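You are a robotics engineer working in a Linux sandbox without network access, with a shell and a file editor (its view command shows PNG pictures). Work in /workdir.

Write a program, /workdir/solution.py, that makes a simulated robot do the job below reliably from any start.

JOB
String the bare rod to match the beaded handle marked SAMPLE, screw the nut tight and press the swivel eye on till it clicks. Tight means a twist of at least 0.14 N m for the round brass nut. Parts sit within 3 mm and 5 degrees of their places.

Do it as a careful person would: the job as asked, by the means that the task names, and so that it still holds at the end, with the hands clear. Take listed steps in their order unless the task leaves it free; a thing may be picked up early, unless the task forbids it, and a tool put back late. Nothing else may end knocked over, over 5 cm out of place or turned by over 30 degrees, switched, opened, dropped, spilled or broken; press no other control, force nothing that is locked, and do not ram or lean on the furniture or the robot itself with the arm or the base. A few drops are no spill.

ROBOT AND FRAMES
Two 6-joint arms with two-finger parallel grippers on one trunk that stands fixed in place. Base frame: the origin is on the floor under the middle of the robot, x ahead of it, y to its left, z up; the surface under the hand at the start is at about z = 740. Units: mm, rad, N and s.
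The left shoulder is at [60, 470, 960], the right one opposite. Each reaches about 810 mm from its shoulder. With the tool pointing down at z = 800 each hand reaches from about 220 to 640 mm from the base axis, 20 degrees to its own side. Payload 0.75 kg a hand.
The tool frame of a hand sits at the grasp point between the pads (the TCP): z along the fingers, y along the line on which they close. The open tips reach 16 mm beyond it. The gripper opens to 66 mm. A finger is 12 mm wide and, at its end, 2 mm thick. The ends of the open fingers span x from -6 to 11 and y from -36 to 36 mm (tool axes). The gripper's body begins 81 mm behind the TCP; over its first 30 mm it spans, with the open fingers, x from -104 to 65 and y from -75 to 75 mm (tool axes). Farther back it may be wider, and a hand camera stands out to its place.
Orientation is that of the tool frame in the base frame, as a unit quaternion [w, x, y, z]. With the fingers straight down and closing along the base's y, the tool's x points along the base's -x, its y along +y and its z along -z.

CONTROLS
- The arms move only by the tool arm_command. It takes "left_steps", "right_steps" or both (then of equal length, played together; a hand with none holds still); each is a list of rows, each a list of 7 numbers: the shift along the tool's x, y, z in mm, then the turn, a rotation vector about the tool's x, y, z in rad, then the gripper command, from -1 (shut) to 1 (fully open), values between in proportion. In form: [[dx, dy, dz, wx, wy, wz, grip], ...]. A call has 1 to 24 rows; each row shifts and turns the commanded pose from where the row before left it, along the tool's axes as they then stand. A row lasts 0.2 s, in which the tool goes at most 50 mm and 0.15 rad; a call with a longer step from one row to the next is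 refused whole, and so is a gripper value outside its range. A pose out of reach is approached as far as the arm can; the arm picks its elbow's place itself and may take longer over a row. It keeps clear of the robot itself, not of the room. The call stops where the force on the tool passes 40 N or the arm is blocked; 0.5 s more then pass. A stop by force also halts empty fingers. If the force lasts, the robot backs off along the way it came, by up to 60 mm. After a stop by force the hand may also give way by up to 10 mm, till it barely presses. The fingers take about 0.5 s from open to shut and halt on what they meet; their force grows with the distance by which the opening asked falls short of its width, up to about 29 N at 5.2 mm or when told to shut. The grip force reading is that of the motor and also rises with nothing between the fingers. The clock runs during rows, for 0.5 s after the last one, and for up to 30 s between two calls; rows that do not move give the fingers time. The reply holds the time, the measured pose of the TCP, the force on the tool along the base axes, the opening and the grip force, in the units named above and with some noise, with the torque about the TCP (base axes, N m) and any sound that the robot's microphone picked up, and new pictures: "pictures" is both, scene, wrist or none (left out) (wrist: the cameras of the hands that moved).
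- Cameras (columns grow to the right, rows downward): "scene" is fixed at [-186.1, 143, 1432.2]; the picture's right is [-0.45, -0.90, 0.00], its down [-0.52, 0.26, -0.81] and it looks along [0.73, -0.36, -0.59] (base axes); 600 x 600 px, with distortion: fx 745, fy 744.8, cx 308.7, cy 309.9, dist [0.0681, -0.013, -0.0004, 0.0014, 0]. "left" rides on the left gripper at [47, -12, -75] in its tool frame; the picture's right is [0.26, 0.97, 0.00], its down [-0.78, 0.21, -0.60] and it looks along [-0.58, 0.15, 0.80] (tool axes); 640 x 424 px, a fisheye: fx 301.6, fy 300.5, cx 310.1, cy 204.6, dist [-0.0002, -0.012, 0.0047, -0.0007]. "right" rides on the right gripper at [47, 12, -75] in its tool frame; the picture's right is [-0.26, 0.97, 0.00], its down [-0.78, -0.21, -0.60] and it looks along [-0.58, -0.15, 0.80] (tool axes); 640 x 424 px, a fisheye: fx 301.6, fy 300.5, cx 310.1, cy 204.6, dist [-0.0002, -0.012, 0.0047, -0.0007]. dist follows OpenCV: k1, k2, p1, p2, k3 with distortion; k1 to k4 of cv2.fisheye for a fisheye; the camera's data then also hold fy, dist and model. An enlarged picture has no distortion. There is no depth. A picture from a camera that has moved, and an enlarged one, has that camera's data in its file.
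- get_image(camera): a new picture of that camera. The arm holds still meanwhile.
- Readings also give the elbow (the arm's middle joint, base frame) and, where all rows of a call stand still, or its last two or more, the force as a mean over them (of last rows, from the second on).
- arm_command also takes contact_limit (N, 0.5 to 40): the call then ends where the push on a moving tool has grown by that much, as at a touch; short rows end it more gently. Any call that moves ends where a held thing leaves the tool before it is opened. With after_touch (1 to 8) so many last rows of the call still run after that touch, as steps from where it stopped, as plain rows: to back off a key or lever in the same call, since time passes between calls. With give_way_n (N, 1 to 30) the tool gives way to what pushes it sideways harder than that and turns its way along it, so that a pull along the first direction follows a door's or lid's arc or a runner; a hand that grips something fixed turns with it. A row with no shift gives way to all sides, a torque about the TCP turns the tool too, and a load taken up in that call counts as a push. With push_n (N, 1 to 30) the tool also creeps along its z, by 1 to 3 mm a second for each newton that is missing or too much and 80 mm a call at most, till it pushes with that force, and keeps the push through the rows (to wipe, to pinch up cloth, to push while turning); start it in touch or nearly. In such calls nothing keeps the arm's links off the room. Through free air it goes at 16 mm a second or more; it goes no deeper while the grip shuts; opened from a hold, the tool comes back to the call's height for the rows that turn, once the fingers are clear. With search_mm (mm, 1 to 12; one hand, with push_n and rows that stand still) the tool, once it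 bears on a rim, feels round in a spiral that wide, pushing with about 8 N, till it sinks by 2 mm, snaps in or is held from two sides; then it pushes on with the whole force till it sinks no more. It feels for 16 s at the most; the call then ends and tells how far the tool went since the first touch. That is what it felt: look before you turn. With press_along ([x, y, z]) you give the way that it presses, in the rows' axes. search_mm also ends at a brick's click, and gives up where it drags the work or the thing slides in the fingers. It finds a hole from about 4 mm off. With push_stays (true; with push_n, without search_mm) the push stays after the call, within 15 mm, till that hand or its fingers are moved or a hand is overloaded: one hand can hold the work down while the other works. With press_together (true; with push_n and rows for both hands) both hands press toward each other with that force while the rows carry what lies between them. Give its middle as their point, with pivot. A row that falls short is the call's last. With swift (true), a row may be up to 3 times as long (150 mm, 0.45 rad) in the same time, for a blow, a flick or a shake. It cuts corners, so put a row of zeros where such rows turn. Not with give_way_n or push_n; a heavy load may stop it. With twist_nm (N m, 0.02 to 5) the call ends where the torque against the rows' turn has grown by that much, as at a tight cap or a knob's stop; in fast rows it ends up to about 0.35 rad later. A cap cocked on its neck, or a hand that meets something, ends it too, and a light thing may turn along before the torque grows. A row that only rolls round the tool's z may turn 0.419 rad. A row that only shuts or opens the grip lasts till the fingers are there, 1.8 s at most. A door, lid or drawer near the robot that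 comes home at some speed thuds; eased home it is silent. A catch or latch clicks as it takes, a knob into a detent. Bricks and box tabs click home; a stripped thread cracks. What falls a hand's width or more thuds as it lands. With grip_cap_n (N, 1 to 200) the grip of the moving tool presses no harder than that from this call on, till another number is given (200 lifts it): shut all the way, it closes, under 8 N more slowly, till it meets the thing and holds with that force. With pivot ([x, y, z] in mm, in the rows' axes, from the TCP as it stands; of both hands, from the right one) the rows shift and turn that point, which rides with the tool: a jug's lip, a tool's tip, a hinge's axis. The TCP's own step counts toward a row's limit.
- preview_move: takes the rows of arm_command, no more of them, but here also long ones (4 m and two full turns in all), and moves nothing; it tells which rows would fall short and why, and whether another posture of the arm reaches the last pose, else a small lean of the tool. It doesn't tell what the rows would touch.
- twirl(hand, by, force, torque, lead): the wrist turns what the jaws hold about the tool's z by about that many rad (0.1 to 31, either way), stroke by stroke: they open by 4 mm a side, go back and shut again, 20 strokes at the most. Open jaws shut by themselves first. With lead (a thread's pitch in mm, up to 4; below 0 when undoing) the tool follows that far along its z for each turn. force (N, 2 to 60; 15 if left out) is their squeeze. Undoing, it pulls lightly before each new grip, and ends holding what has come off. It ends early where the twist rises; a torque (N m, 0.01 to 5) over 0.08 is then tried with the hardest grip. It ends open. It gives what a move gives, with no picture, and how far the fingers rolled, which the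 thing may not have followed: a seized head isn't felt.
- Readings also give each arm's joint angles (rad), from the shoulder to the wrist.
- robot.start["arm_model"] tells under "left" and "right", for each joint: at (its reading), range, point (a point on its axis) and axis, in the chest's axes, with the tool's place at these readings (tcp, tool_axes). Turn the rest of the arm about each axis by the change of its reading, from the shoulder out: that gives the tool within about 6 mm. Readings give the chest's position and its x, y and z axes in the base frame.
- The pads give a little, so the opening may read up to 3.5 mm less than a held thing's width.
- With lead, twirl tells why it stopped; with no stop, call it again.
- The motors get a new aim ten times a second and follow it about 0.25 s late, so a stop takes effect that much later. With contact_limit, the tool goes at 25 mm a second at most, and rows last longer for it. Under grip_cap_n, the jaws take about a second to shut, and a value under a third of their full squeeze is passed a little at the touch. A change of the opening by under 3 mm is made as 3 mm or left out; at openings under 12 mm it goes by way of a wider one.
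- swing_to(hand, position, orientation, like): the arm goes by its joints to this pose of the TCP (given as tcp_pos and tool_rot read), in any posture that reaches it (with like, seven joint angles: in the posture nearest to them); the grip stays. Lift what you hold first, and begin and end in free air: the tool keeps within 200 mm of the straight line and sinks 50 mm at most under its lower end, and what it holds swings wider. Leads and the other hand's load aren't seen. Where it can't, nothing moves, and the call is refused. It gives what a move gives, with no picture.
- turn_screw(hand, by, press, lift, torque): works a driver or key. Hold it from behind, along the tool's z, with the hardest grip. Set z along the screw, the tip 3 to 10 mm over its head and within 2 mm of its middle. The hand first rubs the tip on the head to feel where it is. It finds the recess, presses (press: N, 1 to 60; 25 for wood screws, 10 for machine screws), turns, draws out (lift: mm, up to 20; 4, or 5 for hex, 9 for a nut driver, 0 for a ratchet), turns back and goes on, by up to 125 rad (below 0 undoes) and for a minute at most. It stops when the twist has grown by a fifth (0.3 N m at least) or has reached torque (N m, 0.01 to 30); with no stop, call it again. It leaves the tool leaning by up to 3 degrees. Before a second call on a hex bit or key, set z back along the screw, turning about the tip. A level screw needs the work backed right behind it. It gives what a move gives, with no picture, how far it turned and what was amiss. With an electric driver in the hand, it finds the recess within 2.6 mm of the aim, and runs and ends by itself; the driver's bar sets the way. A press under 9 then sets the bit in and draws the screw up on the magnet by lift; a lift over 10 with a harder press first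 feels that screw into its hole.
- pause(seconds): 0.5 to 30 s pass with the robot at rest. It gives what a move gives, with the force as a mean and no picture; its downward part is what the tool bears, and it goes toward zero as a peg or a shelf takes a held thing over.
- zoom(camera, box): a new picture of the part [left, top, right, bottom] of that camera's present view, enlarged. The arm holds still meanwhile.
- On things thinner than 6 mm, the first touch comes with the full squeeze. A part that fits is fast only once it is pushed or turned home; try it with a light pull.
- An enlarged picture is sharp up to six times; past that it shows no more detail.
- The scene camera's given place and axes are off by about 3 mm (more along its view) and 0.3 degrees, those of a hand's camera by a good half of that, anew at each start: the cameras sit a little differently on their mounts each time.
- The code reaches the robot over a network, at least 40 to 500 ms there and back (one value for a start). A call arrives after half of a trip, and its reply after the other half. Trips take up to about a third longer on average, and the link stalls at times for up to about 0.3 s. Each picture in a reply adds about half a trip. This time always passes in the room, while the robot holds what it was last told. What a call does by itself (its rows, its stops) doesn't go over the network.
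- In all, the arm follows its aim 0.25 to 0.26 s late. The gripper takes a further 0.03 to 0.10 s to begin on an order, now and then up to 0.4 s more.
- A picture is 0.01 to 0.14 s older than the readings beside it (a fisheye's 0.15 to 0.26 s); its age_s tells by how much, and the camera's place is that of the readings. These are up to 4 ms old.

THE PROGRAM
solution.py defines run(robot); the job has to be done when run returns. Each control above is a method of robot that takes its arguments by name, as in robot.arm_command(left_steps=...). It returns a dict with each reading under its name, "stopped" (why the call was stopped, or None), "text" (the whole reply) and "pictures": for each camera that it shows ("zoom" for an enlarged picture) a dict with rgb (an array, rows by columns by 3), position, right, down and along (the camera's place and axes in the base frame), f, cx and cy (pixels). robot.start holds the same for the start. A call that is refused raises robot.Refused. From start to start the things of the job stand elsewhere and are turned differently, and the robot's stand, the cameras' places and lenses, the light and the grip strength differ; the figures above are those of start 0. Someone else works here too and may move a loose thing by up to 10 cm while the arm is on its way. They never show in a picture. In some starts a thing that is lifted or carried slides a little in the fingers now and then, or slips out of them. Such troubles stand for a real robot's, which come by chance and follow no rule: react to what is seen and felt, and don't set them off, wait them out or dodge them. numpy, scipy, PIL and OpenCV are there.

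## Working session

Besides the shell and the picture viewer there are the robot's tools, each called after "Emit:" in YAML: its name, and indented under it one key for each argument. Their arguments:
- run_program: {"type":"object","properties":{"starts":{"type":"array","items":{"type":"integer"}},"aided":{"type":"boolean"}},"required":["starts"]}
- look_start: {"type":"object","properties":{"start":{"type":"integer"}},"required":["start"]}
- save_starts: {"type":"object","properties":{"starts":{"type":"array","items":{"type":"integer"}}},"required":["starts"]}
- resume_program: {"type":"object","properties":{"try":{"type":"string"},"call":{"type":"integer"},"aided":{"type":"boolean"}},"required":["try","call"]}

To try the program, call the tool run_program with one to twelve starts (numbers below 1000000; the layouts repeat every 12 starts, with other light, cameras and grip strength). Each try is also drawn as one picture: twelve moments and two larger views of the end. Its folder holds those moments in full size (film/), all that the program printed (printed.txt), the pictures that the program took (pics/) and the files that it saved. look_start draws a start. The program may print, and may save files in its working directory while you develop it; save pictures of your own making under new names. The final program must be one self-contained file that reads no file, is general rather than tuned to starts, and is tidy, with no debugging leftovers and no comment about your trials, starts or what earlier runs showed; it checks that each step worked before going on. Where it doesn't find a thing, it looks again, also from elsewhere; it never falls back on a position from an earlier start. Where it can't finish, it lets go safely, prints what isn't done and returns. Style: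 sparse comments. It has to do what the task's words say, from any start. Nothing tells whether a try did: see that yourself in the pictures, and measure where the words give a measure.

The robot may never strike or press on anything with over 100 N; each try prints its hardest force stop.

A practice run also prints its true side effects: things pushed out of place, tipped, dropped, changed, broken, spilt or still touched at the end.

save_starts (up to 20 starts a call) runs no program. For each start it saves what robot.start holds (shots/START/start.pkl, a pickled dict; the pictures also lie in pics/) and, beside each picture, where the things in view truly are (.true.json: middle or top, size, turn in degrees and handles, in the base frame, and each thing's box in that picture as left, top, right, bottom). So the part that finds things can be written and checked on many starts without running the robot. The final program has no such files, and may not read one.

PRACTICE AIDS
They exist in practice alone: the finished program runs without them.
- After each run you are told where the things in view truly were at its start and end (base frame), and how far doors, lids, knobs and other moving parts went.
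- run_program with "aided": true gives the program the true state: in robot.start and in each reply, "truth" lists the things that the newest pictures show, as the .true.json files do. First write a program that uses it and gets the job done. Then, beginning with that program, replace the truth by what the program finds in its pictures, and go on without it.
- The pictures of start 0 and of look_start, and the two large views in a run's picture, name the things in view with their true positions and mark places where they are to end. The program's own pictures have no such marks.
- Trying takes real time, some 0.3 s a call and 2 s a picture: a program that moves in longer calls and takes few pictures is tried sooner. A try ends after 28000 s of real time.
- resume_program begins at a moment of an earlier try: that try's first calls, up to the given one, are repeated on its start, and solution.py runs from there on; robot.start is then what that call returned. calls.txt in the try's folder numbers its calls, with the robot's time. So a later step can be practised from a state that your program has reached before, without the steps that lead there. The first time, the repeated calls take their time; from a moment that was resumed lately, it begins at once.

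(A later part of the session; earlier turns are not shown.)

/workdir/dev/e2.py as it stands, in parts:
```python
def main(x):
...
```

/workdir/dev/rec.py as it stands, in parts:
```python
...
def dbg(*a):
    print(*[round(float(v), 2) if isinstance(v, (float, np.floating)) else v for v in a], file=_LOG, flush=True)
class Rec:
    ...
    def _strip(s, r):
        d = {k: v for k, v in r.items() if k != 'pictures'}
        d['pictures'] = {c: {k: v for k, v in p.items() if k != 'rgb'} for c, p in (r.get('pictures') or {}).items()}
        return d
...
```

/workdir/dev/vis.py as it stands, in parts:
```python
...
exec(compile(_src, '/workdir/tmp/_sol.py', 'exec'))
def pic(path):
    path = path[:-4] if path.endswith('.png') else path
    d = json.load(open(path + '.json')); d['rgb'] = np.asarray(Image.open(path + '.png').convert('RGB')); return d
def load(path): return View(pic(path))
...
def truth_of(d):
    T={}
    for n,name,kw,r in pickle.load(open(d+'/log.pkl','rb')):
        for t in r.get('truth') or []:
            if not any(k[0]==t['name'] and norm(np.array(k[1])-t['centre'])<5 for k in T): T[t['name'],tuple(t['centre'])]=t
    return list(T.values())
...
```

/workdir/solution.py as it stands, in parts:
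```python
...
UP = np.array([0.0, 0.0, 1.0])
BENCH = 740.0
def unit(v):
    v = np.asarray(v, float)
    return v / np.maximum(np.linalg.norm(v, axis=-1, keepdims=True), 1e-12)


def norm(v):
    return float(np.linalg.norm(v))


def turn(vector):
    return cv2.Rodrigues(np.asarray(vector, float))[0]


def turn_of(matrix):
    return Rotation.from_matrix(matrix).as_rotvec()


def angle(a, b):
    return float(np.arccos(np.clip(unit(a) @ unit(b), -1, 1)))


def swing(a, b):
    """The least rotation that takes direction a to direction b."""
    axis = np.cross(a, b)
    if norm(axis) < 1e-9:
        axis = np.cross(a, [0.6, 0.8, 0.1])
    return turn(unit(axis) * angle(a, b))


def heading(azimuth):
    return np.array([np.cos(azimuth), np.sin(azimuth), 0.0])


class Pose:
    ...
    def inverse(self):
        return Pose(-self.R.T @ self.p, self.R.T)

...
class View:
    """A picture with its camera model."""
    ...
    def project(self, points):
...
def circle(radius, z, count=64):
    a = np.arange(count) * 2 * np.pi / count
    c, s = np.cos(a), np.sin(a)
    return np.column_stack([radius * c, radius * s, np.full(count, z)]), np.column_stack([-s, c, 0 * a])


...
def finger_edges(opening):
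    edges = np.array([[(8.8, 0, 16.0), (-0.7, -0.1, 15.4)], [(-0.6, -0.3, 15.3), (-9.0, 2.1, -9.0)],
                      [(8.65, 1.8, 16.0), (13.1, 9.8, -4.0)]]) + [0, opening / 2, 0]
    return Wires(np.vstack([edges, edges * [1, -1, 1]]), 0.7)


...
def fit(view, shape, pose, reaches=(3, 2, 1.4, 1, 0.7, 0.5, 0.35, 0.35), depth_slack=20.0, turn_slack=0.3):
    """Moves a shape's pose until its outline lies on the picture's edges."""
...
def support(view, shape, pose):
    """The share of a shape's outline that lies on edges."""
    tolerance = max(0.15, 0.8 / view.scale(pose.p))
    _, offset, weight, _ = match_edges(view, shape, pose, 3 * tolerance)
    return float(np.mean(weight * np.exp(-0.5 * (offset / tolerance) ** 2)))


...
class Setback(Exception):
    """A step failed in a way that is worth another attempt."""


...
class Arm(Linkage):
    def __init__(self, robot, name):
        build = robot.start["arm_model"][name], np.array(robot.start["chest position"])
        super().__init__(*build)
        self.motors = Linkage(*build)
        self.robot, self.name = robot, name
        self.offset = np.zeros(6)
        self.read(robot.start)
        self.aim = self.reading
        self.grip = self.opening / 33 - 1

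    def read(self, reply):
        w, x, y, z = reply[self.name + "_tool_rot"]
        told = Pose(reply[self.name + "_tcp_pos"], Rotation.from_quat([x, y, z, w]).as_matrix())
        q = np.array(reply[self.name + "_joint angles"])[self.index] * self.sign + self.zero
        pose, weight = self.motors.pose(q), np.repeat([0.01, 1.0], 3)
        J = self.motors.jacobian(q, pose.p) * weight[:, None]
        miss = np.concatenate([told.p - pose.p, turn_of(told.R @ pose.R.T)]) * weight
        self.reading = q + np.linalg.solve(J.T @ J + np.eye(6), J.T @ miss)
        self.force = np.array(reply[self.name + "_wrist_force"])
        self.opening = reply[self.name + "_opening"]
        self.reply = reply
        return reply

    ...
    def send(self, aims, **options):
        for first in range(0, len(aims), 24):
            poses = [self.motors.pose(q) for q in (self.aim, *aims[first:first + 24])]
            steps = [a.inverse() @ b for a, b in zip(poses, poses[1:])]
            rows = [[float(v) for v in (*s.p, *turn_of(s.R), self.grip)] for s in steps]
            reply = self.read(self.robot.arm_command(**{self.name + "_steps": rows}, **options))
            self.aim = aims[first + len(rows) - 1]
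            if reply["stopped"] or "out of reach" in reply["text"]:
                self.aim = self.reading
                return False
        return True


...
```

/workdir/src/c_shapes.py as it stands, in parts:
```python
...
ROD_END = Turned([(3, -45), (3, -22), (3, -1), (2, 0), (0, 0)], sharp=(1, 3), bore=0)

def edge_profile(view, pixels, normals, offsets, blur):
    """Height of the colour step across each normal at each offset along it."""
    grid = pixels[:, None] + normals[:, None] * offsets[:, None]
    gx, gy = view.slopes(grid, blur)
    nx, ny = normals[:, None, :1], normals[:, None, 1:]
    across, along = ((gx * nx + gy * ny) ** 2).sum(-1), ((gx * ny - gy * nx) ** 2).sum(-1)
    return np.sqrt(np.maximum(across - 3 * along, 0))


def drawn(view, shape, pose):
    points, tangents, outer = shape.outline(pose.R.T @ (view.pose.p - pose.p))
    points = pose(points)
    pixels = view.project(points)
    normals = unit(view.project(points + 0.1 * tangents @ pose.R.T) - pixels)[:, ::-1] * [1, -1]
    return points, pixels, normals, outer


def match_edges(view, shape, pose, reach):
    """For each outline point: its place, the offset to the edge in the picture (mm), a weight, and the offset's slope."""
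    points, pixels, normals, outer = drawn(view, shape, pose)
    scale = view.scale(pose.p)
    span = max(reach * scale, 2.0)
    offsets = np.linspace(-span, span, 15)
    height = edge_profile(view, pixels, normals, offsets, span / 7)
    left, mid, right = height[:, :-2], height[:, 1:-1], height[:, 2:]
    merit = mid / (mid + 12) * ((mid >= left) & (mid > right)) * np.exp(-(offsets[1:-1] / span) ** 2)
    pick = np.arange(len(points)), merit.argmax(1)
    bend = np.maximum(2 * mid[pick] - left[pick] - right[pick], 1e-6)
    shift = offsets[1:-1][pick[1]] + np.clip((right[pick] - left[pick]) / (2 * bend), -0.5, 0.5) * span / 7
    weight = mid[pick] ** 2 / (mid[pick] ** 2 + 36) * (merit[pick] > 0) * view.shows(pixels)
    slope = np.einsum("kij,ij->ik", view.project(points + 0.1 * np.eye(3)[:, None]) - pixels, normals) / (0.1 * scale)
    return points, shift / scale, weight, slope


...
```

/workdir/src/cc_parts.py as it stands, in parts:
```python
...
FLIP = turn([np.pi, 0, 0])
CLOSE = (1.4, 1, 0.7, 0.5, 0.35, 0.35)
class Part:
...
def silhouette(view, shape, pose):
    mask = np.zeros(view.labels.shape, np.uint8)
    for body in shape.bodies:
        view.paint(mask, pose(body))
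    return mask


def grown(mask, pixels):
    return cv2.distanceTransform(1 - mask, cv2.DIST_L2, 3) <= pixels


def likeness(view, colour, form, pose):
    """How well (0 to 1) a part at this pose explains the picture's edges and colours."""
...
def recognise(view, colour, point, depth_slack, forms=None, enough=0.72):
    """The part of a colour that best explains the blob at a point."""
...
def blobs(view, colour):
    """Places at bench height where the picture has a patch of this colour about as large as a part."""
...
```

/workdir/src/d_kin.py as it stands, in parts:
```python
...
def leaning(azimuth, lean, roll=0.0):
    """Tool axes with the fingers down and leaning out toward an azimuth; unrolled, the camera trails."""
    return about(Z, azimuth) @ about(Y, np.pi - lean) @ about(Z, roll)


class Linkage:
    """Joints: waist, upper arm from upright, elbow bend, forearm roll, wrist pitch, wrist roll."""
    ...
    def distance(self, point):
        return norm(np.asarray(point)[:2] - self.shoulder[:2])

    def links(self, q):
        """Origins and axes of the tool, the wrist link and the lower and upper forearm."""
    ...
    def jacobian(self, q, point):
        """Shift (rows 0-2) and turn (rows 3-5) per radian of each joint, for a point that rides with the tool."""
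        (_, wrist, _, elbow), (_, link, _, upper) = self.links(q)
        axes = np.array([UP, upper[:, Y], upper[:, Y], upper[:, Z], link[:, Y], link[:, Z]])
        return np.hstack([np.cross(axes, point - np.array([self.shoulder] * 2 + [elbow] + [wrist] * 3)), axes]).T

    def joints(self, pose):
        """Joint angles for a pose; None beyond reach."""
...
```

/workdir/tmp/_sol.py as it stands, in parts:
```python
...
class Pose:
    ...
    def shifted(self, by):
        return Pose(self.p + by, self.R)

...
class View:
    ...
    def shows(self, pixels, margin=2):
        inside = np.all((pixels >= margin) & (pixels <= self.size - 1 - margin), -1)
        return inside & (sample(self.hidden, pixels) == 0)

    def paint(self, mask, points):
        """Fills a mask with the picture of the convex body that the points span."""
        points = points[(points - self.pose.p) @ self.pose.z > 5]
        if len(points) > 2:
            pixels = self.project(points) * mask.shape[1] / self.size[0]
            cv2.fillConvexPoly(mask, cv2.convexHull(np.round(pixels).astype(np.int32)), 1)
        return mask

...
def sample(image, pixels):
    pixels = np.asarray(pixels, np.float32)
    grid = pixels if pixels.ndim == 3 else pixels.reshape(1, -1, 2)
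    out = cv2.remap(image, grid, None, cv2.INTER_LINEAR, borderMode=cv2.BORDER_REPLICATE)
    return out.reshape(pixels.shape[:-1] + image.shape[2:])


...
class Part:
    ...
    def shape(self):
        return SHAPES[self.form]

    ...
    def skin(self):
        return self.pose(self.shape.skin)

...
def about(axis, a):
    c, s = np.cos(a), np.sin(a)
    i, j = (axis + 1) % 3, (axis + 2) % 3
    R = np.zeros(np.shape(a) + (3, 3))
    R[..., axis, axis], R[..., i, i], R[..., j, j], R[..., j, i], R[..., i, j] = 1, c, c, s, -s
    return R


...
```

View /workdir/tmp/a.png

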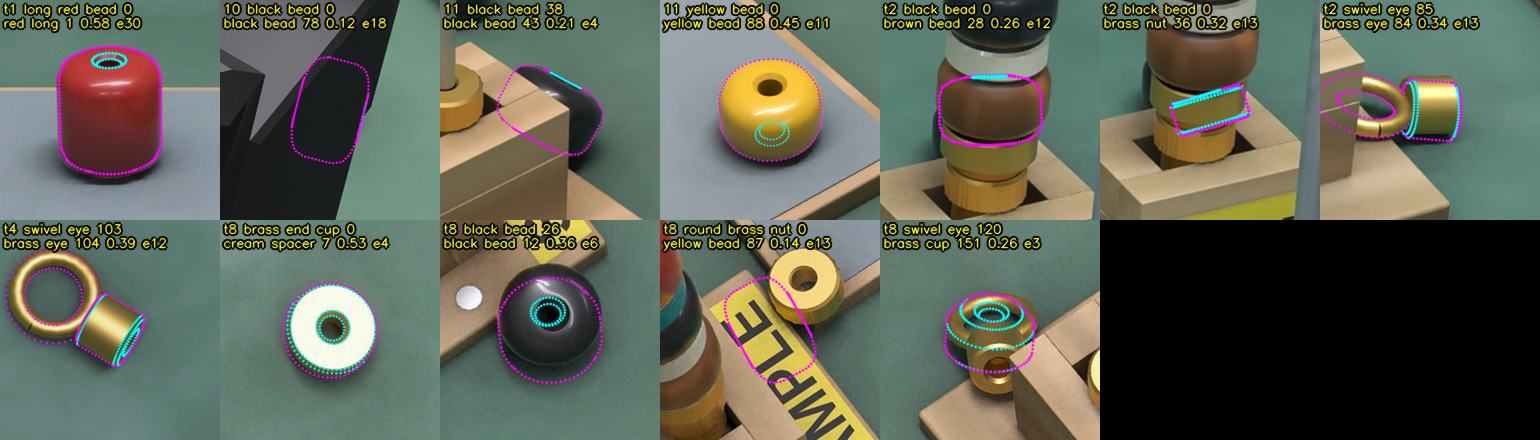

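```bash
cd /workdir && cat >> src/d_kin.py <<'EOF'
def body_boxes(opening, camera_side):
    """Boxes around the arm, as (link, x0, x1, y0, y1, z0, z1); the first FINGER_BOXES are the fingers' ends."""
    half = opening / 2
    fingers = [(0, -0.8 - 0.35 * (16 - z0), 8.8 + 0.23 * (16 - z0), *sorted((s * half, s * (half + 1.8 + 0.4 * (16 - z0)))), z0, z1)
               for z0, z1 in ((13, 16), (8, 13), (0, 8), (-14, 0), (-32, -14)) for s in (1, -1)]
    roots = [(0, -27, 28, *sorted((s * half, s * (half + 28))), -81, -32) for s in (1, -1)]
    return np.array(fingers + roots + [
        (0, -20, 20, -75, 75, -106, -81), (0, -28, 28, -50, 50, -106, -81), (0, -36, 36, -22, 22, -106, -81),
        (0, -25, 25, -32, 32, -135, -106), (0, 20, 66, *sorted((-2 * camera_side, 25 * camera_side)), -95, -70),
        (0, -106, -60, -23, 23, -150, -98), (0, -60, -25, -20, 20, -140, -112), (1, -26, 26, -30, 30, -15, 66),
        (2, -20, 20, -36, 36, -100, 15), (3, -18, 18, -20, 20, 0, 200), (3, -25, 25, -52, 52, -20, 60)])


FINGER_BOXES = 10
CORNERS = np.array(list(product((-1, 1), repeat=3)))
FINGER = np.array([(x, y, z) for z, xs, ys in ((16.3, (-1.2, 9.2), (-0.4, 2.2)), (-45, (-22, 24), (0, 26))) for x in xs for y in ys])


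EOF
cat > src/e_arm.py <<'EOF'
# ---------------------------------------------------------------- arms

class Setback(Exception):
    """A step failed in a way that is worth another attempt."""


class Mark:
    """A fixed point that a hand camera has seen, with what was known of it beforehand."""

    def __init__(self, point, doubt):
        self.prior, self.doubt = np.array(point, float), np.ones(3) * doubt
        self.p = self.prior.copy()


def between(a, b, share):
    return Pose(a.p + share * (b.p - a.p), a.R @ turn(share * turn_of(a.R.T @ b.R)))


def zoom(robot, camera, view, point, radius):
    """An enlarged picture of the ball about a point."""
    rim = view.project(point + circle(radius, 0, 12)[0] @ swing(UP, point - view.pose.p).T)
    half = float(np.clip(np.ptp(rim, axis=0).max() / 2, 45, view.size.min() / 2 - 1))
    middle = np.clip((rim.min(0) + rim.max(0)) / 2, half, view.size - half)
    box = [int(v) for v in (*(middle - half), *(middle + half))]
    return View(robot.zoom(camera=camera, box=box)["pictures"]["zoom"])


class Arm(Linkage):
    """An arm with its true geometry as learnt from its camera; `motors` is the geometry of readings and commands."""

    def __init__(self, robot, name):
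        build = robot.start["arm_model"][name], np.array(robot.start["chest position"])
        super().__init__(*build)
        self.motors = Linkage(*build)
        self.robot, self.name = robot, name
        self.offset = np.zeros(6)
        self.sightings, self.plumbs = [], []
        # Friction: how far (rad) the aim has to lead each joint when it moves backward and forward.
        self.drag = np.array([[-1, -30, -10, -3, -6, -3], [3, -2, -2, 3, 3, 3]]) * 1e-3
        self.forward = np.zeros(6, int)
        self.read(robot.start)
        self.aim, self.aim_known = self.reading, False
        self.jaws = 66.0
        self.load = None
        self.lens = robot.start["pictures"][name]
        self.told_mount = self.mount = self.told.inverse() @ View(self.lens).pose
        self.mount_score = 0.0
        self.find_camera(View(self.lens, self.mount))

    def read(self, reply):
        w, x, y, z = reply[self.name + "_tool_rot"]
        self.told = Pose(reply[self.name + "_tcp_pos"], Rotation.from_quat([x, y, z, w]).as_matrix())
        q = np.array(reply[self.name + "_joint angles"])[self.index] * self.sign + self.zero
        pose, weight = self.motors.pose(q), np.repeat([0.01, 1.0], 3)
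        J = self.motors.jacobian(q, pose.p) * weight[:, None]
        miss = np.concatenate([self.told.p - pose.p, turn_of(self.told.R @ pose.R.T)]) * weight
        self.reading = q + np.linalg.solve(J.T @ J + np.eye(6), J.T @ miss)
        self.force, self.moment = np.array(reply[self.name + "_wrist_force"]), np.array(reply[self.name + "_moment"])
        self.opening = reply[self.name + "_opening"]
        return reply

    @property
    def q(self):
        return self.reading + self.offset

    @property
    def tool(self):
        return self.pose(self.q)

    def boxes(self, q, opening):
        """Middles, axes and half sizes of the boxes around the arm."""
        table = body_boxes(opening, np.sign(self.mount.p[Y]))
        origins, axes = self.links(q)
        link, low, high = table[:, 0].astype(int), table[:, 1::2], table[:, 2::2]
        axes = np.stack(axes, -3)[..., link, :, :]
        return np.stack(origins, -2)[..., link, :] + (axes @ ((low + high) / 2)[..., None])[..., 0], axes, (high - low) / 2

    def gaps(self, postures, opening, balls):
        """For each posture and box, the distance to the nearest ball (x, y, z, radius) and the height of its lowest corner."""
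        middles, axes, halves = self.boxes(np.array(postures), opening)
        lowest = middles[..., Z] - (abs(axes[..., Z, :]) * halves).sum(-1)
        gaps = np.full(lowest.shape, 60.0)
        for k in range(len(postures)):
            near = balls[balls[:, Z] + balls[:, 3] > lowest[k].min() - 40]
            if len(near):
                outside = np.maximum(abs((near[:, :3] - middles[k][:, None]) @ axes[k]) - halves[:, None], 0)
                gaps[k] = (np.sqrt((outside ** 2).sum(-1)) - near[:, 3]).min(1)
        return gaps, lowest

    # -- moving

    def lead(self, q):
        return self.drag[self.forward, range(6)] * self.load_share(q)

    def load_share(self, q):
        return np.array([1, max(self.distance(self.pose(q).p), 250) / 500, 1, 1, 1, 1])

    def send(self, aims, **options):
        """Leads the motors' aim through these postures, a row or more for each."""
        poses, ends = [self.motors.pose(self.aim)], [self.aim]
        for aim in aims:
            step = poses[-1].inverse() @ self.motors.pose(aim)
            count = int(max(norm(step.p) / 45, norm(turn_of(step.R)) / 0.135)) + 1
            ends += list(np.linspace(ends[-1], aim, count + 1)[1:])
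            poses += [self.motors.pose(q) for q in ends[-count:]]
        steps = [a.inverse() @ b for a, b in zip(poses, poses[1:])]
        rows = [[float(v) for v in (*s.p, *turn_of(s.R), self.jaws / 33 - 1)] for s in steps]
        for first in range(0, len(rows), 24):
            reply = self.read(self.robot.arm_command(**{self.name + "_steps": rows[first:first + 24]}, **options))
            self.aim = ends[min(first + 24, len(rows))]
            if reply["stopped"] or "out of reach" in reply["text"]:
                self.aim, self.aim_known = self.reading, False
                raise Setback(f"the {self.name} arm was stopped: {reply['stopped'] or 'out of reach'}")

    def take_aim(self):
        """Rows are relative, so after a stop the aim is set anew, where the arm stands."""
        if not self.aim_known:
            self.aim = self.reading + self.drag.mean(0) * self.load_share(self.q)
            pose, like = self.motors.pose(self.aim), np.zeros(7)
            like[self.index] = (self.aim - self.zero) * self.sign
            x, y, z, w = Rotation.from_matrix(pose.R).as_quat().tolist()
            self.read(self.robot.swing_to(hand=self.name, position=pose.p.tolist(), orientation=[w, x, y, z], like=like.tolist()))
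            self.aim_known = True

    def follow(self, postures, rest=1, learn=0.5, **options):
        aims, last = [], self.q
        for q in postures:
            moves = abs(q - last) > 0.002
            self.forward, last = np.where(moves, q > last, self.forward), np.where(moves, q, last)
            aims.append(q - self.offset + self.lead(q))
        self.send(aims + aims[-1:] * rest, **options)
        self.drag[self.forward, range(6)] += learn * np.clip(postures[-1] - self.q, -0.012, 0.012) / self.load_share(self.q)

    def line(self, pose, pace=10.0, **options):
        """Moves the tool straight, by `pace` mm a row."""
        start = self.tool
        count = int(max(norm(pose.p - start.p), 150 * norm(turn_of(start.R.T @ pose.R))) / pace) + 1
        postures = [self.joints(between(start, pose, (i + 1) / count)) for i in range(count)]
        if min(map(self.ease, postures)) < -0.04:
            raise Setback(f"the {self.name} arm can't go there")
        self.follow(postures, **options)

    def settle(self, pose, point=(4, 0, 12), across=0.6, along=1.0, pace=5.0, tries=5):
        """Moves until a point of the tool is where this pose puts it, within tolerances in plan and in height."""
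        for _ in range(tries):
            self.line(pose, pace)
            miss = self.tool(point) - pose(point)
            dbg('   settle', miss)
            if norm(miss[:2]) < across and abs(miss[Z]) < along:
                break
        return miss

    def set_jaws(self, opening):
        if opening != self.jaws:
            self.jaws = opening
            self.send([self.aim])

    # -- seeing

    @property
    def camera(self):
        return View(self.lens, self.tool @ self.mount)

    def look(self, point, radius):
        camera = self.camera
        view = zoom(self.robot, self.name, camera, point, radius)
        view.pose = camera.pose @ Pose(np.zeros(3), (self.told @ self.told_mount).R.T @ view.pose.R)
        for side in (1, -1):
            view.paint(view.hidden, self.tool((FINGER + [0, self.opening / 2, 0]) * [1, side, 1]))
        return view

    def find_camera(self, view):
        """Learns where the camera sits from the fingertips in a view whose pose is given in the tool's frame."""
        edges = finger_edges(self.opening)
        seen = fit(view, edges, Pose(np.zeros(3)), (6, 5, 4, 3, 2, 1.5, 1, 0.7, 0.5), turn_slack=0.002)
        score = support(view, edges, seen)
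        dbg('camera', self.name, view.pose.p - seen.p - self.told_mount.p, score)
        if score > max(self.mount_score - 0.1, 0.5):
            self.mount, self.mount_score = Pose(view.pose.p - seen.p, self.mount.R), score

    def sight(self, mark, point, depth_doubt):
        """Notes that the camera now sees a mark at this point."""
        local = self.tool.inverse()(point)
        along = unit(local - self.mount.p)
        across = 0.4 + norm(local - self.mount.p) / 300
        weight = (np.eye(3) - np.outer(along, along)) / across + np.outer(along, along) / np.hypot(across, depth_doubt)
        self.sightings = self.sightings[-70:] + [(mark, self.reading, local, weight)]

    def plumb(self, direction, doubt):
        """Notes that something upright now seems to stand in this direction."""
        self.plumbs = self.plumbs[-50:] + [(self.reading, self.tool.R.T @ direction, doubt)]

    def calibrate(self):
        """Fits the joints' offsets and the shoulder's place to all notes; returns how that moves what was just seen."""
        before = self.tool
        marks = list(dict.fromkeys(sighting[0] for sighting in self.sightings))
        firm = np.concatenate([[0.02, 0.015, 0.015, 0.05, 0.05, 0.05, 6, 6, 6]] + [m.doubt for m in marks]) ** -2.0
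        for _ in range(6):
            gone = np.concatenate([self.offset, self.shoulder - self.motors.shoulder] + [m.p - m.prior for m in marks])
            held = firm / np.maximum(1, gone ** 2 * firm / 9)
            H, g = np.diag(held), held * gone
            terms = []
            for mark, reading, local, weight in self.sightings:
                tool, first = self.pose(reading + self.offset), 9 + 3 * marks.index(mark)
                J = np.hstack([self.jacobian(reading + self.offset, tool(local))[:3], np.eye(3), -np.eye(3)])
                terms.append(([*range(9), *range(first, first + 3)], weight @ tool.R.T @ J, weight @ tool.R.T @ (tool(local) - mark.p)))
            for reading, local, doubt in self.plumbs:
                seen = self.pose(reading + self.offset).R @ local
                J = np.cross(self.jacobian(reading + self.offset, self.shoulder)[3:].T, seen).T
                terms.append((list(range(6)), J[:2] / doubt, seen[:2] / doubt))
            for index, J, miss in terms:
                trust = 1 / (1 + miss @ miss / 9) ** 0.75
                H[np.ix_(index, index)] += trust * J.T @ J
                g[index] += trust * J.T @ miss
            step = -np.linalg.solve(H, g)
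            self.offset, self.shoulder = self.offset + step[:6], self.shoulder + step[6:9]
            for mark, shift in zip(marks, step[9:].reshape(-1, 3)):
                mark.p = mark.p + shift
            if abs(step[:6]).max() < 1e-3:
                break
        return self.tool @ before.inverse()


EOF
cat > src/f_room.py <<'EOF'
# ---------------------------------------------------------------- the room and the ways through it

PLATE, BLOCK = np.array([40, 45, 8]), np.array([20, 26, 47.4])
CLUTTER_TOP = BENCH + 45


def balls(points, radius):
    points = np.reshape(points, (-1, 3))
    return np.column_stack([points, np.full(len(points), radius)])


def stand_balls(foot):
    slabs = [(PLATE, PLATE[Z]), (BLOCK, BLOCK[Z]), (BLOCK, 30)]
    return balls([foot + (x, y, z - 3) for (a, b, _), z in slabs for x in np.linspace(2.5 - a, a - 2.5, int(a / 2.5))
                  for y in np.linspace(2.5 - b, b - 2.5, int(b / 2.5)) if min(a - abs(x), b - abs(y)) < (20 if z == PLATE[Z] else 3)], 3.3)


def post_balls(top, radius, bottom=BENCH + BLOCK[Z]):
    return balls([(*top[:2], z) for z in np.arange(top[Z] - radius / 2, bottom, -radius * 0.7)], radius)


class Grasp:
    """A way to take a part: the tool's axes, its place relative to the part's middle, and the opening to come with."""

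    def __init__(self, R, offset, opening, cost):
        self.R, self.offset, self.opening, self.cost = R, offset, opening, cost

    def over(self, part, height=0.0):
        return Pose(part.pose.p + self.offset + height * UP, self.R)


def grips(part):
    """Tool axes and offsets that put the pads flat on a part's round wall, clear of what it rests on."""
    axis = UP if part.flat else part.axis
    on_end = axis[Z] > 0.5
    normal = axis if on_end else UP
    depth = min(7.0, (-part.shape.foot if on_end else part.shape.radius - 1.5) - 1.4)
    level = heading(0) if part.flat else unit(np.cross(axis, UP))
    for around in np.arange(24) * np.pi / 12:
        y = turn(axis * around) @ level
        if abs(y[Z]) < 0.55:
            for lean in np.arange(-9, 10) / 10:
                z = turn(y * lean) @ unit(y * y[Z] - UP)
                R = np.column_stack([np.cross(y, z), y, z])
                slant = -R[:, X] @ normal
                anchor = 4 + 3 * np.clip(slant / 0.4, -1, 1)
                spare = (4.75 - abs(anchor - 4)) * abs(slant)
                yield R, -(depth - spare) * unit(normal - y * (y @ normal)) - R @ [anchor, 0, 16]


def shortfall(value, wanted):
    return float(max(0.0, 1 - value / wanted) ** 2)


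def plan_grasp(arm, part, solid, maybe, bias, slack=0.0):
    """The best way to take a part among solid balls, shunning the `maybe` balls; bias(R) adds a cost of its own."""
    ways = []
    for R, offset in grips(part):
        postures = [arm.joints(Pose(part.pose.p + offset + height * UP, R)) for height in (0, 20, 45, 80)]
        ease = min(map(arm.ease, postures))
        if ease > 0 and min(q[2] for q in postures) > 0.2:
            q = postures[0]
            ways.append((bias(R) + 1.5 * angle(R[:, Z], -UP) ** 2 + 2 * shortfall(ease, 0.45) + 0.06 * q[5] ** 2 + 0.05 * q[3] ** 2,
                         R, offset, postures))
    best, width = None, 2 * part.shape.radius
    hoop = balls(part.pose(part.shape.skin[part.shape.skin[:, Z] > 8]), 0) if part.form == "eye" else np.zeros((0, 4))
    for cost, R, offset, postures in sorted(ways, key=lambda way: way[0]):
        if best and cost > best.cost:
            break
        tool = arm.pose(postures[0])
        cost += 3 * shortfall(arm.gaps(postures[:1], width + 2, hoop)[0].min(), 1.5)
        cost += 2 * shortfall(sight_gap(tool(arm.mount.p) + 45 * UP, part.pose.p, solid), 12)
        for spare in (16, 9):
            gaps, lowest = arm.gaps(postures, width + spare, solid)
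            fingers, body = gaps[:, :FINGER_BOXES].min() + slack, gaps[:, FINGER_BOXES:].min()
            if fingers < 0.3 or body < 5 or lowest[:, FINGER_BOXES:].min() < BENCH + 16:
                continue
            total = (cost + 0.04 * (16 - spare) + 3 * shortfall(fingers, 7) + 5 * shortfall(body, 32)
                     + 2 * shortfall(arm.gaps(postures[:1], width + spare, maybe)[0].min(), 5))
            if not best or total < best.cost:
                best = Grasp(R, offset, width + spare, total)
            if total - cost < 0.25:
                break
    return best


def sight_gap(eye, point, solid):
    """How near the line of sight passes to any ball, leaving out its last stretch."""
    along, length = unit(point - eye), norm(point - eye)
    ahead = np.clip((solid[:, :3] - eye) @ along, 0, length - 25)
    return float((np.linalg.norm(solid[:, :3] - eye - ahead[:, None] * along, axis=1) - solid[:, 3]).min(initial=60))


def subdivide(arm, corners, pace):
    postures = [corners[0]]
    for a, b in zip(corners, corners[1:]):
        origins, axes = arm.links(np.linspace(a, b, 5))
        length = max(np.linalg.norm(np.diff(path, axis=0), axis=1).sum() for path in (*origins[:2], 250 * axes[0][..., X], 250 * axes[0][..., Y]))
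        postures += list(np.linspace(a, b, int(length / pace) + 2)[1:])
    return np.array(postures)


def headroom(arm, postures, solid):
    """For each posture, how far the arm and its load are from everything."""
    gaps, lowest = arm.gaps(postures, max(arm.jaws, arm.opening), solid)
    room = np.minimum(gaps, lowest - BENCH - 8).min(1)
    if arm.load:
        origins, axes = arm.links(postures)
        middle = origins[0] + axes[0] @ arm.load.pose.p
        nearest = (np.linalg.norm(middle[:, None] - solid[:, :3], axis=-1) - solid[:, 3]).min(1)
        room = np.minimum(room, np.minimum(nearest, middle[:, Z] - BENCH - 8) - arm.load.shape.extent)
    return room


def plan_way(arm, goal, solid):
    """Postures at the corners of a way from where the arm is to a goal posture."""
    start = arm.q
    ends = headroom(arm, np.array([start, goal]), solid)

    def cost(vias):
        if min(map(arm.ease, vias), default=0) < min(0.0, arm.ease(start), arm.ease(goal)):
            return np.inf, 0.0
        postures = subdivide(arm, [start, *vias, goal], 20)
        steps = np.arange(len(postures))
        wanted = np.minimum(35, np.minimum(ends[0] + 2 * steps, ends[1] + 2 * steps[::-1]))
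        room = headroom(arm, postures, solid)
        return len(postures) + (np.maximum(wanted - room, 0) ** 2).sum() / 8, (room - np.minimum(wanted - 4, wanted * 0.55)).min()

    def detours(q):
        raised = q + np.array([0, -1, 0, 0, 1, 0]) * max(0.1, (BENCH + 330 - arm.pose(q).p[Z]) / 480)
        tucked = [arm.joints(Pose([*(arm.shoulder + 290 * heading(q[0]))[:2], z], leaning(q[0], 0, q[5] / 2)))
                  for z in (max(arm.pose(q).p[Z], BENCH + 110), BENCH + 330)]
        above = arm.joints(Pose([*arm.pose(q).p[:2], BENCH + 330], arm.pose(q).R))
        return [via for via in (q, np.clip(raised, *arm.limits), np.r_[q[0], raised[1], q[2:]], above, *tucked) if via is not None]

    best, vias = cost([]), []
    if best[0] > len(subdivide(arm, [start, goal], 20)) + 2:
        pairs = [(len(subdivide(arm, [start, *pair, goal], 20)), pair) for pair in product(detours(start), detours(goal))]
        for length, pair in sorted(pairs, key=lambda entry: entry[0]):
            if length < best[0] and (tried := cost(pair))[0] < best[0]:
                best, vias = tried, pair
        vias = np.array(vias) if len(vias) else np.linspace(start, goal, 4)[1:3]
        chance = np.random.default_rng(0)
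        for attempt in range(200):
            if attempt > 12 and best[1] > 0:
                break
            other = vias + chance.normal(0, 0.15, vias.shape) * chance.integers(0, 2, vias.shape)
            if (tried := cost(other))[0] < best[0]:
                best, vias = tried, other
    if best[1] < 0:
        raise Setback(f"no clear way for the {arm.name} arm")
    return [start, *vias, goal]


def travel(arm, pose, solid):
    """Takes the tool to a pose round whatever is in the way, the slower the nearer it comes to things."""
    goal = arm.joints(pose)
    if arm.ease(goal) < -0.04:
        raise Setback(f"the {arm.name} arm can't go there")
    arm.take_aim()
    postures = subdivide(arm, plan_way(arm, goal, solid), 8)
    pace = np.interp(np.arange(len(postures)), np.arange(0, len(postures), 3), np.clip(headroom(arm, postures[::3], solid) - 8, 9, 32))
    clock = np.cumsum(8 / np.minimum(pace, 10 + 4 * np.arange(len(postures))[::-1]))
    ticks = np.linspace(clock[0], clock[-1], int(clock[-1] - clock[0]) + 2)[1:]
    arm.follow(list(np.column_stack([np.interp(ticks, clock, joint) for joint in postures.T])))


EOF
cat > mk.sh <<'EOF'
#!/bin/sh
# usage: mk.sh [dev files]; builds the development solution.py
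cd /workdir && cat src/*.py "$@" dev/rec.py > solution.py && python3 -m py_compile solution.py
EOF
chmod +x mk.sh; python3 - <<'EOF'
import json,glob
for s in (0,8):
  for t in json.load(open(glob.glob(f'/workdir/shots/{s}/pics/*scene.true.json')[0])):
    if isinstance(t,dict) and ('eye' in t['name'] or 'rod' in t['name'] or 'nut' in t['name']): print(t)
EOF
```

```text
(no output)
```

```bash
cd /workdir && python3 - <<'EOF'
import sys; sys.path.insert(0,'dev')
from vis import *
for t in truth_of('runs/005_start8'):
    if any(k in t['name'] for k in ('eye','rod','nut','sample','board','cone','card','letter e')): print(t)
EOF
```

```text
{'name': 'round brass nut', 'centre': [601.0, -282.0, 752.0], 'size': [20.0, 19.0, 9.0], 'yaw': 107.0, 'tilt': 0, 'foot_top_z': [748.0, 757.0]}
{'name': 'swivel eye', 'centre': [475.0, -220.0, 750.0], 'size': [26.0, 15.0, 38.0], 'yaw': -29.0, 'tilt': 120, 'foot_top_z': [734.0, 766.0]}
{'name': 'bare handle rod', 'centre': [465.0, -170.0, 860.0], 'size': [26.0, 20.0, 224.0], 'yaw': -90.0, 'tilt': 0, 'foot_top_z': [748.0, 972.0]}
{'name': 'letter e type block', 'centre': [445.0, 243.0, 764.0], 'size': [16.0, 27.0, 32.0], 'yaw': -90.0, 'tilt': 0, 'foot_top_z': [748.0, 780.0]}
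{'name': 'finished sample handle', 'centre': [650.0, -255.0, 875.0], 'size': [27.0, 27.0, 253.0], 'yaw': -90.0, 'tilt': 0, 'foot_top_z': [748.0, 1002.0]}
{'name': 'bead board', 'centre': [515.0, -365.0, 744.0], 'size': [180.0, 180.0, 8.0], 'yaw': -90.0, 'tilt': 0, 'foot_top_z': [740.0, 748.0]}
```

```bash
cd /workdir && cat > src/g_job.py <<'EOF'
# ---------------------------------------------------------------- the job

class Job:
    def __init__(self, robot):
        self.robot = robot
        self.arms = [Arm(robot, "right"), Arm(robot, "left")]
        self.main, self.helper = self.arms
        self.parts, self.clutter = [], []
        self.rod = self.sample = None
        self.stack = 0.0

    # -- getting about

    def solid(self, arm, but=None, rod=True):
        """Balls around all that the arm has to keep clear of."""
        other = self.helper if arm is self.main else self.main
        (tool, wrist, _, elbow), _ = other.links(other.q)
        found = [balls(np.linspace(elbow, wrist, 6), 55), balls(np.linspace(wrist, tool, 4)[:3], 105)]
        found += [balls(part.skin[::3], 1.5) for part in self.parts if part is not but]
        found += [balls([*point[:2], CLUTTER_TOP - 20], 20) for point in self.clutter]
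        if self.rod:
            found += [stand_balls(np.array([*mark.p[:2], BENCH])) for mark in (self.rod, self.sample)]
            found += [post_balls(self.sample.p, 15), post_balls(np.array([*self.rod.p[:2], self.stack]), 15)]
            found += [post_balls(self.rod.p, 5, self.stack)] * rod
        return np.vstack(found)

    def go(self, arm, pose, but=None):
        travel(arm, pose, self.solid(arm, but))

    def park(self, arm):
        azimuth = np.copysign(0.45, arm.shoulder[Y])
        pose = Pose(arm.shoulder + 265 * heading(azimuth) + 120 * UP, leaning(azimuth, 0))
        if norm(arm.tool.p - pose.p) > 40:
            self.go(arm, pose)

    # -- picking

    def inspect(self, arm, part, radius):
        """Looks at a part with a hand camera and updates its pose; returns the raised ground about it."""
        view = arm.look(part.pose.p, radius)
        seen = refit(view, part, 10)
        if seen.score < 0.7 or not part.mark:
            for point in sorted(blobs(view, part.colour), key=lambda p: norm(p - part.pose.p))[:3]:
                other = recognise(view, part.colour, point, 12)
                if other.form == part.form and other.score > seen.score + 0.05:
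                    seen = other
                if seen.score > 0.6:
                    break
        dbg('  inspect', REC.n, part.colour, part.form, seen.score, seen.pose.p, seen.pose.p - part.pose.p, np.degrees(angle(seen.axis, UP)))
        if seen.score < 0.35:
            self.parts.remove(part)
            raise Setback(f"the {part.colour} {part.form} is not where it was")
        raised = raised_ground(view, seen)
        if not part.mark or part.mark[0] is not arm or norm(seen.pose.p - part.pose.p) > 12:
            part.mark = arm, Mark(seen.pose.p, 20)
            if seen.flat and raised is not None:
                part.mark[1].prior[Z], part.mark[1].doubt[Z] = BENCH - part.shape.foot, 0.7
        if seen.score > 0.5:
            arm.sight(part.mark[1], seen.pose.p, norm(seen.pose.p - view.pose.p) / 150)
            if seen.flat:
                arm.plumb(seen.axis, 0.012)
        moved = arm.calibrate()
        part.pose, part.score = moved @ seen.pose, seen.score
        dbg('   calib', arm.offset * 100, arm.shoulder - arm.motors.shoulder, part.pose.p)
        return balls([] if raised is None else moved(raised), 1.5)

    def take(self, arm, part, bias):
        """Picks a part up and finds how it sits in the hand."""
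        def plan(ground, slack):
            grasp = plan_grasp(arm, part, self.solid(arm, part), ground, bias, slack)
            if not grasp:
                raise Setback(f"no way to take the {part.colour} {part.form}")
            dbg('  grasp', grasp.cost, grasp.opening, arm.joints(grasp.over(part)), 'lean', angle(grasp.R[:, Z], -UP))
            return grasp

        grasp = plan(balls([], 0), 6)
        arm.jaws = 56.0
        self.go(arm, grasp.over(part, 80), part)
        grasp = plan(self.inspect(arm, part, 65), 1)
        self.go(arm, grasp.over(part, 45), part)
        grasp = plan(self.inspect(arm, part, 45), 0)
        arm.jaws = grasp.opening
        self.go(arm, grasp.over(part, part.skin[:, Z].max() - part.pose.p[Z] + 14), part)
        self.inspect(arm, part, 30)
        if norm((grasp.over(part).p - arm.tool.p)[:2]) > 8:
            raise Setback(f"the {part.colour} {part.form} has moved")
        arm.settle(grasp.over(part, 9), across=1.5, along=3, tries=2)
        arm.line(grasp.over(part, 3.5), 4)
        arm.settle(grasp.over(part), across=1.5, along=1.0, pace=3, tries=4)
        hold = arm.tool.inverse() @ part.pose
        arm.set_jaws(0.0)
        dbg('  closed', REC.n, arm.opening, hold.p)
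        self.parts.remove(part)
        arm.load = Part(part.colour, part.form, Pose(hold.p * [1, 0, 1], hold.R), part.score)
        arm.line(grasp.over(part, 45), 9)
        self.check_load(arm)

    def check_load(self, arm, view=None):
        load, tool = arm.load, arm.tool
        view = view or arm.look(tool(load.pose.p), load.shape.extent + 8)
        seen = refit(view, Part(load.colour, load.form, tool @ load.pose, 0), 4)
        hold = tool.inverse() @ seen.pose
        dbg('  load', REC.n, seen.score, arm.opening, hold.p, hold.p - load.pose.p, np.degrees(angle(hold.z, load.pose.z)), hold.z)
        load.pose = hold

    # -- stringing

    def over_rod(self, up, yaw, height):
        """The tool's pose that has the load's mouth at a height over the rod's tip."""
        load = self.main.load
        z = up * load.pose.z
        x = unit(np.cross([0, 1, 0], z))
        mouth = Pose(load.pose.p + z * load.shape.foot, np.column_stack([x, np.cross(z, x), z]))
        return Pose(self.tip + height * UP, about(Z, yaw)) @ mouth.inverse()

    def peek(self, up, yaw, height):
        """Like over_rod, but so far aside that the camera sees the tip past the load."""
        arm, pose = self.main, self.over_rod(up, yaw, height)
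        for aside in range(0, 30, 2):
            tool = pose.shifted(aside * heading(yaw))
            if sight_gap(self.tip, tool(arm.mount.p), balls((tool @ arm.load.pose)(arm.load.shape.skin), 0)) > 5.5:
                break
        return tool

    def plan_mount(self, up, depth):
        arm, solid, best = self.main, self.solid(self.main, rod=False), (np.inf, None)
        solid = solid[(np.linalg.norm(solid[:, :2] - self.tip[:2], axis=1) > 10) | (solid[:, Z] < self.tip[Z] - depth - 25)]
        for yaw in arm.azimuth(self.tip) + np.arange(-12, 12) * np.pi / 12:
            poses = [self.peek(up, yaw, 30), self.peek(up, yaw, 12), self.over_rod(up, yaw, 30), self.over_rod(up, yaw, -depth)]
            postures = [arm.joints(pose) for pose in poses]
            ease = min(map(arm.ease, postures))
            if ease > 0.03:
                gap = arm.gaps(postures, 45, solid)[0][:, FINGER_BOXES:].min()
                cost = 2 * shortfall(ease, 0.6) + 5 * shortfall(gap, 40) + 0.05 * postures[0][5] ** 2 + 0.05 * postures[0][3] ** 2
                if gap > 8:
                    best = min(best, (cost, yaw))
        return best[1]

    def find_tip(self, arm, view, spread):
        seen, score = locate(view, ROD_END, Pose(self.tip), spread, 3 + spread)
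        dbg('  tip', REC.n, score, seen.p, seen.p - self.tip, seen.z)
        if score < 0.4:
            raise Setback("the rod's tip is not seen")
        arm.sight(self.tip_mark, seen.p, norm(seen.p - view.pose.p) / 30)
        moved = arm.calibrate()
        eye, ray = moved(view.pose.p), moved.R @ unit(seen.p - view.pose.p)
        self.tip = eye + ray * ((self.tip_mark.p - eye) @ ray)
        dbg('   calib', arm.offset * 100, arm.shoulder - arm.motors.shoulder, self.tip_mark.p, self.tip)

    def line_up(self, up, depth):
        """Brings the load's mouth just over the rod's tip; returns the hand's yaw about the rod."""
        arm = self.main
        yaw = self.plan_mount(up, depth)
        if yaw is None:
            raise Setback("this hold doesn't reach the rod")
        self.tip_mark = Mark(self.tip_mark.p, [4, 4, 1.5])
        self.go(arm, self.peek(up, yaw, 30))
        for height, spread in ((None, 6), (12, 0)):
            if height:
                arm.line(self.peek(up, yaw, height), 6)
            view = arm.look((self.tip + arm.tool(arm.load.pose.p)) / 2, arm.load.shape.extent + 18)
            self.check_load(arm, view)
            for body in arm.load.shape.bodies:
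                view.paint(view.hidden, (arm.tool @ arm.load.pose)(body * 1.04))
            self.find_tip(arm, view, spread)
        mouth = arm.load.pose.p + up * arm.load.pose.z * arm.load.shape.foot
        arm.line(self.over_rod(up, yaw, 8), 5)
        arm.settle(self.over_rod(up, yaw, 3), mouth, across=0.7, along=2, pace=3)
        return yaw

    def thread(self, up):
        arm = self.main
        shape = arm.load.shape
        depth = min(shape.height + 22, self.tip[Z] - self.stack - 4)
        yaw = self.line_up(up, depth)
        mouth = arm.load.pose.p + up * arm.load.pose.z * shape.foot
        for height in (-2, -7, -14, -depth):
            pose = self.over_rod(up, yaw, height)
            arm.line(pose, 2.5 if height > -10 else 5, learn=0.2)
            dbg('  down', height, arm.tool(mouth) - pose(mouth), arm.force)
        view = arm.look(arm.tool(arm.load.pose.p) + 10 * UP, 35)
        self.check_load(arm, view)
        seen, score = locate(view, ROD_END, Pose(self.tip), 0, 3)
        dbg('  tip through', score, seen.p - self.tip)
        arm.set_jaws(2 * shape.radius + 14)
        out = self.over_rod(up, yaw, 25)
        arm.load = None
        self.stack += round(shape.height)
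        arm.line(out, 10)
        arm.look(np.array([*self.tip[:2], self.stack]), 40)


EOF
cat >> src/cc_parts.py <<'EOF'
def refit(view, part, depth_slack):
    """The same part, fitted again from near its last pose."""
    pose = fit(view, part.shape, part.pose, (4, 3, 2), depth_slack, 0.02)
    pose = fit(view, part.shape, pose, (2, *CLOSE), depth_slack)
    return Part(part.colour, part.form, pose, likeness(view, part.colour, part.form, pose))


def locate(view, shape, pose, spread, depth_slack):
    """Seeks an upright shape within `spread` mm across the line of sight; returns its pose and support."""
    _, pixels, normals, _ = drawn(view, shape, pose)
    across = swing(UP, pose.p - view.pose.p)[:, :2].T
    pitch = max(1.0, spread / 12)
    steps = np.arange(-spread, spread + 0.01, pitch)
    places = pose.p + np.array(list(product(steps, steps))) @ across
    grid = pixels[:, None] + view.project(places) - view.project(pose.p)
    height = edge_heights(view, grid, normals, 0.6 * pitch * view.scale(pose.p)) * view.shows(grid)
    merit, found = (height / (height + 10)).mean(0), []
    while len(found) < 4 and merit.max() > 0:
        place = places[merit.argmax()]
        merit[np.linalg.norm(places - place, axis=1) < 2.5 * pitch] = 0
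        seen = fit(view, shape, Pose(place, pose.R), (2 * pitch, 1.5 * pitch, *CLOSE), depth_slack, 0.015)
        found.append((seen, support(view, shape, seen)))
    return max(found, key=lambda entry: entry[1], default=(pose, 0.0))


def raised_ground(view, part):
    """Points on boards and plates about a part that lies on the bench; None if it lies on one of them."""
    scale, floor = view.scale(part.pose.p) / 2, part.skin[:, Z].min()
    free = ~grown(silhouette(view, part.shape, part.pose), 1.0 * scale)
    mask = cv2.morphologyEx(view.mask("board", "wood") * free, cv2.MORPH_OPEN, np.ones((int(1.5 * scale) | 1,) * 2, np.uint8))
    ring = view.project(circle(part.shape.radius + 4, floor)[0] + [*part.pose.p[:2], 0]) / 2
    if sample(mask, ring).sum() > sample(view.mask("bench") * free, ring).sum() and (part.flat or part.form == "eye"):
        return None
    steps = np.arange(-39, 40, 3)
    points = np.array([(x, y, 6.5) for x in steps for y in steps]) + [*part.pose.p[:2], floor]
    pixels = view.project(points + 1.5 * UP)
    return points[view.shows(pixels) & (sample(mask, pixels / 2) > 0)]


EOF
python3 - <<'EOF'
s=open('/workdir/src/c_shapes.py').read()
s=s.replace('''def edge_profile(view, pixels, normals, offsets, blur):
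    """Height of the colour step across each normal at each offset along it."""
    grid = pixels[:, None] + normals[:, None] * offsets[:, None]
''','''def edge_heights(view, grid, normals, blur):
    """Height of the colour step along each row's normal at the pixels of that row."""
''')
s=s.replace("edge_profile(view, pixels, normals, offsets, span / 7)","edge_heights(view, pixels[:, None] + normals[:, None] * offsets[:, None], normals, span / 7)")
open('/workdir/src/c_shapes.py','w').write(s)
s=open('/workdir/dev/vis.py').read()
s=s.replace("def pic(path)","def dbg(*a): pass\ndef pic(path)",1)
open('/workdir/dev/vis.py','w').write(s)
EOF
cat > dev/aid.py <<'EOF'
KINDS={'brass end cup':('cup','brass'),'brown bead':('bead','brown'),'black bead':('bead','black'),'yellow bead':('bead','yellow'),'long red bead':('long','red'),'cream spacer':('spacer','cream'),'teal spacer':('spacer','teal'),'pink spacer':('spacer','pink'),'round brass nut':('nut','brass'),'swivel eye':('eye','brass')}
def aided_job(robot):
    J = Job(robot)
    for a in J.arms:
        a.take_aim(); a.line(a.tool.shifted(UP * max(0, 1060 - a.tool.p[2]) - 60 * heading(a.q[0])), 25)
    for a in J.arms: J.park(a)
    robot.get_image(camera='scene'); T = robot.truth
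    rod = [np.array(t['centre']) - ([185, -85, 0] if 'sample' in t['name'] else np.zeros(3)) for t in T if 'rod' in t['name'] or 'sample' in t['name']][0]
    J.tip = np.array([*rod[:2], 972.]); J.rod = Mark(J.tip, 4); J.tip_mark = Mark(J.tip, 4); J.sample = Mark(J.tip + [185, -85, 30], 4); J.stack = 797
    for t in T:
        if t['name'] in KINDS and norm((t['centre'] - rod)[:2]) > 10:
            J.parts.append(Part(KINDS[t['name']][1], KINDS[t['name']][0], Pose(t['centre'], FLIP if t['tilt'] == 180 else turn([1.8, 0, 0]) if 'eye' in t['name'] else None), .5))
    a = J.main; az = a.azimuth(J.tip)
    for lean, roll, h in ((.45, .6, 65), (.3, -.6, 50)):
        J.go(a, Pose(J.tip + h * UP, leaning(az, lean, roll))); v = a.look(J.tip, 45); J.find_tip(a, v, 18)
        v = a.look(a.tool.p, 45); v.hidden[:] = 0; v.pose = a.tool.inverse() @ v.pose; a.find_camera(v)
    return J
EOF
cat > dev/e6.py <<'EOF'
def run(robot):
    J = aided_job(robot); a = J.main
    for colour, form, up in [('brass', 'cup', 1), ('brown', 'bead', 0), ('cream', 'spacer', 0), ('black', 'bead', 0)]:
        part = min([p for p in J.parts if (p.colour, p.form) == (colour, form) and up * p.pose.z[2] >= 0], key=lambda p: a.distance(p.pose.p))
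        dbg('==', colour, form, part.pose.p, robot.t)
        J.take(a, part, lambda R: angle(R[:, 2], -part.axis) ** 2)
        J.thread(np.sign((a.tool @ a.load.pose).z[2]))
    J.park(a)
EOF
./mk.sh dev/aid.py dev/e6.py
```

```text
(no output)
```

Emit:
run_program:
  starts: [0]
  aided: true

```text
start 0: the program crashed; ended at 12 s after 7 calls; force stops 0; side effects: none; picture: runs/008_start0/film.png
truly, at the start (base frame, mm): brass end cup middle [644.0, -267.0, 746.0], turned -97.0 degrees; brown bead middle [392.0, -328.0, 749.0], turned 155.0 degrees; cream spacer middle [551.0, -338.0, 744.0], turned 40.0 degrees; black bead middle [630.0, -212.0, 749.0], turned 133.0 degrees; teal spacer middle [294.0, -385.0, 744.0], turned -106.0 degrees; long red bead middle [591.0, -464.0, 763.0], turned -78.0 degrees; teal spacer middle [259.0, -187.0, 744.0], turned -104.0 degrees; black bead middle [536.0, -635.0, 749.0], turned -150.0 degrees; cream spacer middle [516.0, -129.0, 752.0], turned -31.0 degrees; brown bead middle [444.0, -400.0, 757.0], turned -37.0 degrees; brass end cup middle [455.0, -525.0, 754.0], turned 90.0 degrees; round brass nut middle [574.0, -259.0, 744.0], turned -22.0 degrees; swivel eye middle [573.0, 78.0, 746.0], turned 134.0 degrees; bare handle rod middle [465.0, -270.0, 860.0], turned -90.0 degrees; letter e type block middle [445.0, 143.0, 764.0], turned -90.0 degrees; letter m type block middle [445.0, 195.0, 764.0], turned -90.0 degrees
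truly, at the end (base frame, mm): brass end cup middle [644.0, -267.0, 746.0], turned -97.0 degrees; brown bead middle [392.0, -328.0, 749.0], turned 155.0 degrees; cream spacer middle [551.0, -338.0, 744.0], turned 40.0 degrees; black bead middle [630.0, -212.0, 749.0], turned 133.0 degrees; teal spacer middle [294.0, -385.0, 744.0], turned -106.0 degrees; long red bead middle [591.0, -464.0, 763.0], turned -78.0 degrees; teal spacer middle [259.0, -187.0, 744.0], turned -104.0 degrees; black bead middle [536.0, -635.0, 749.0], turned -150.0 degrees; cream spacer middle [516.0, -129.0, 752.0], turned -31.0 degrees; brown bead middle [444.0, -400.0, 757.0], turned -37.0 degrees; brass end cup middle [455.0, -525.0, 754.0], turned 90.0 degrees; round brass nut middle [574.0, -259.0, 744.0], turned -22.0 degrees; swivel eye middle [573.0, 78.0, 746.0], turned 134.0 degrees; blue clamp frame middle [415.0, 450.0, 756.0], turned -90.0 degrees; frame rest middle [415.0, 450.0, 747.0], turned -90.0 degrees; pink spacer middle [515.0, -465.0, 752.0], turned 90.0 degrees
Traceback (most recent call last):
  File "solution.py", line 1261, in run
    try: _run(REC)
         ~~~~^^^^^
  File "solution.py", line 1223, in run
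    J = aided_job(robot); a = J.main
  File "solution.py", line 1212, in aided_job
    rod = [np.array(t['centre']) - ([185, -85, 0] if 'sample' in t['name'] else np.zeros(3)) for t in T if 'rod' in t['name'] or 'sample' in t['name']][0]
          ~~~~~~~~~~~~~~~~~~~~~~~~~~~~~~~~~~~~~~~~~~~~~~~~~~~~~~~~~~~~~~~~~~~~~~~~~~~~~~~~~~~~~~~~~~~~~~~~~~~~~~~~~~~~~~~~~~~~~~~~~~~~~~~~~~~~~~~~~~~~~^^^
IndexError: list index out of range
```

```bash
cd /workdir
sed -i "s/robot.get_image(camera='scene'); T = robot.truth/robot.get_image(camera='scene'); T = list({(t['name'], tuple(t['centre'])): t for t in robot.start['truth'] + robot.truth}.values())/" dev/aid.py && ./mk.sh dev/aid.py dev/e6.py
```

```text
(no output)
```

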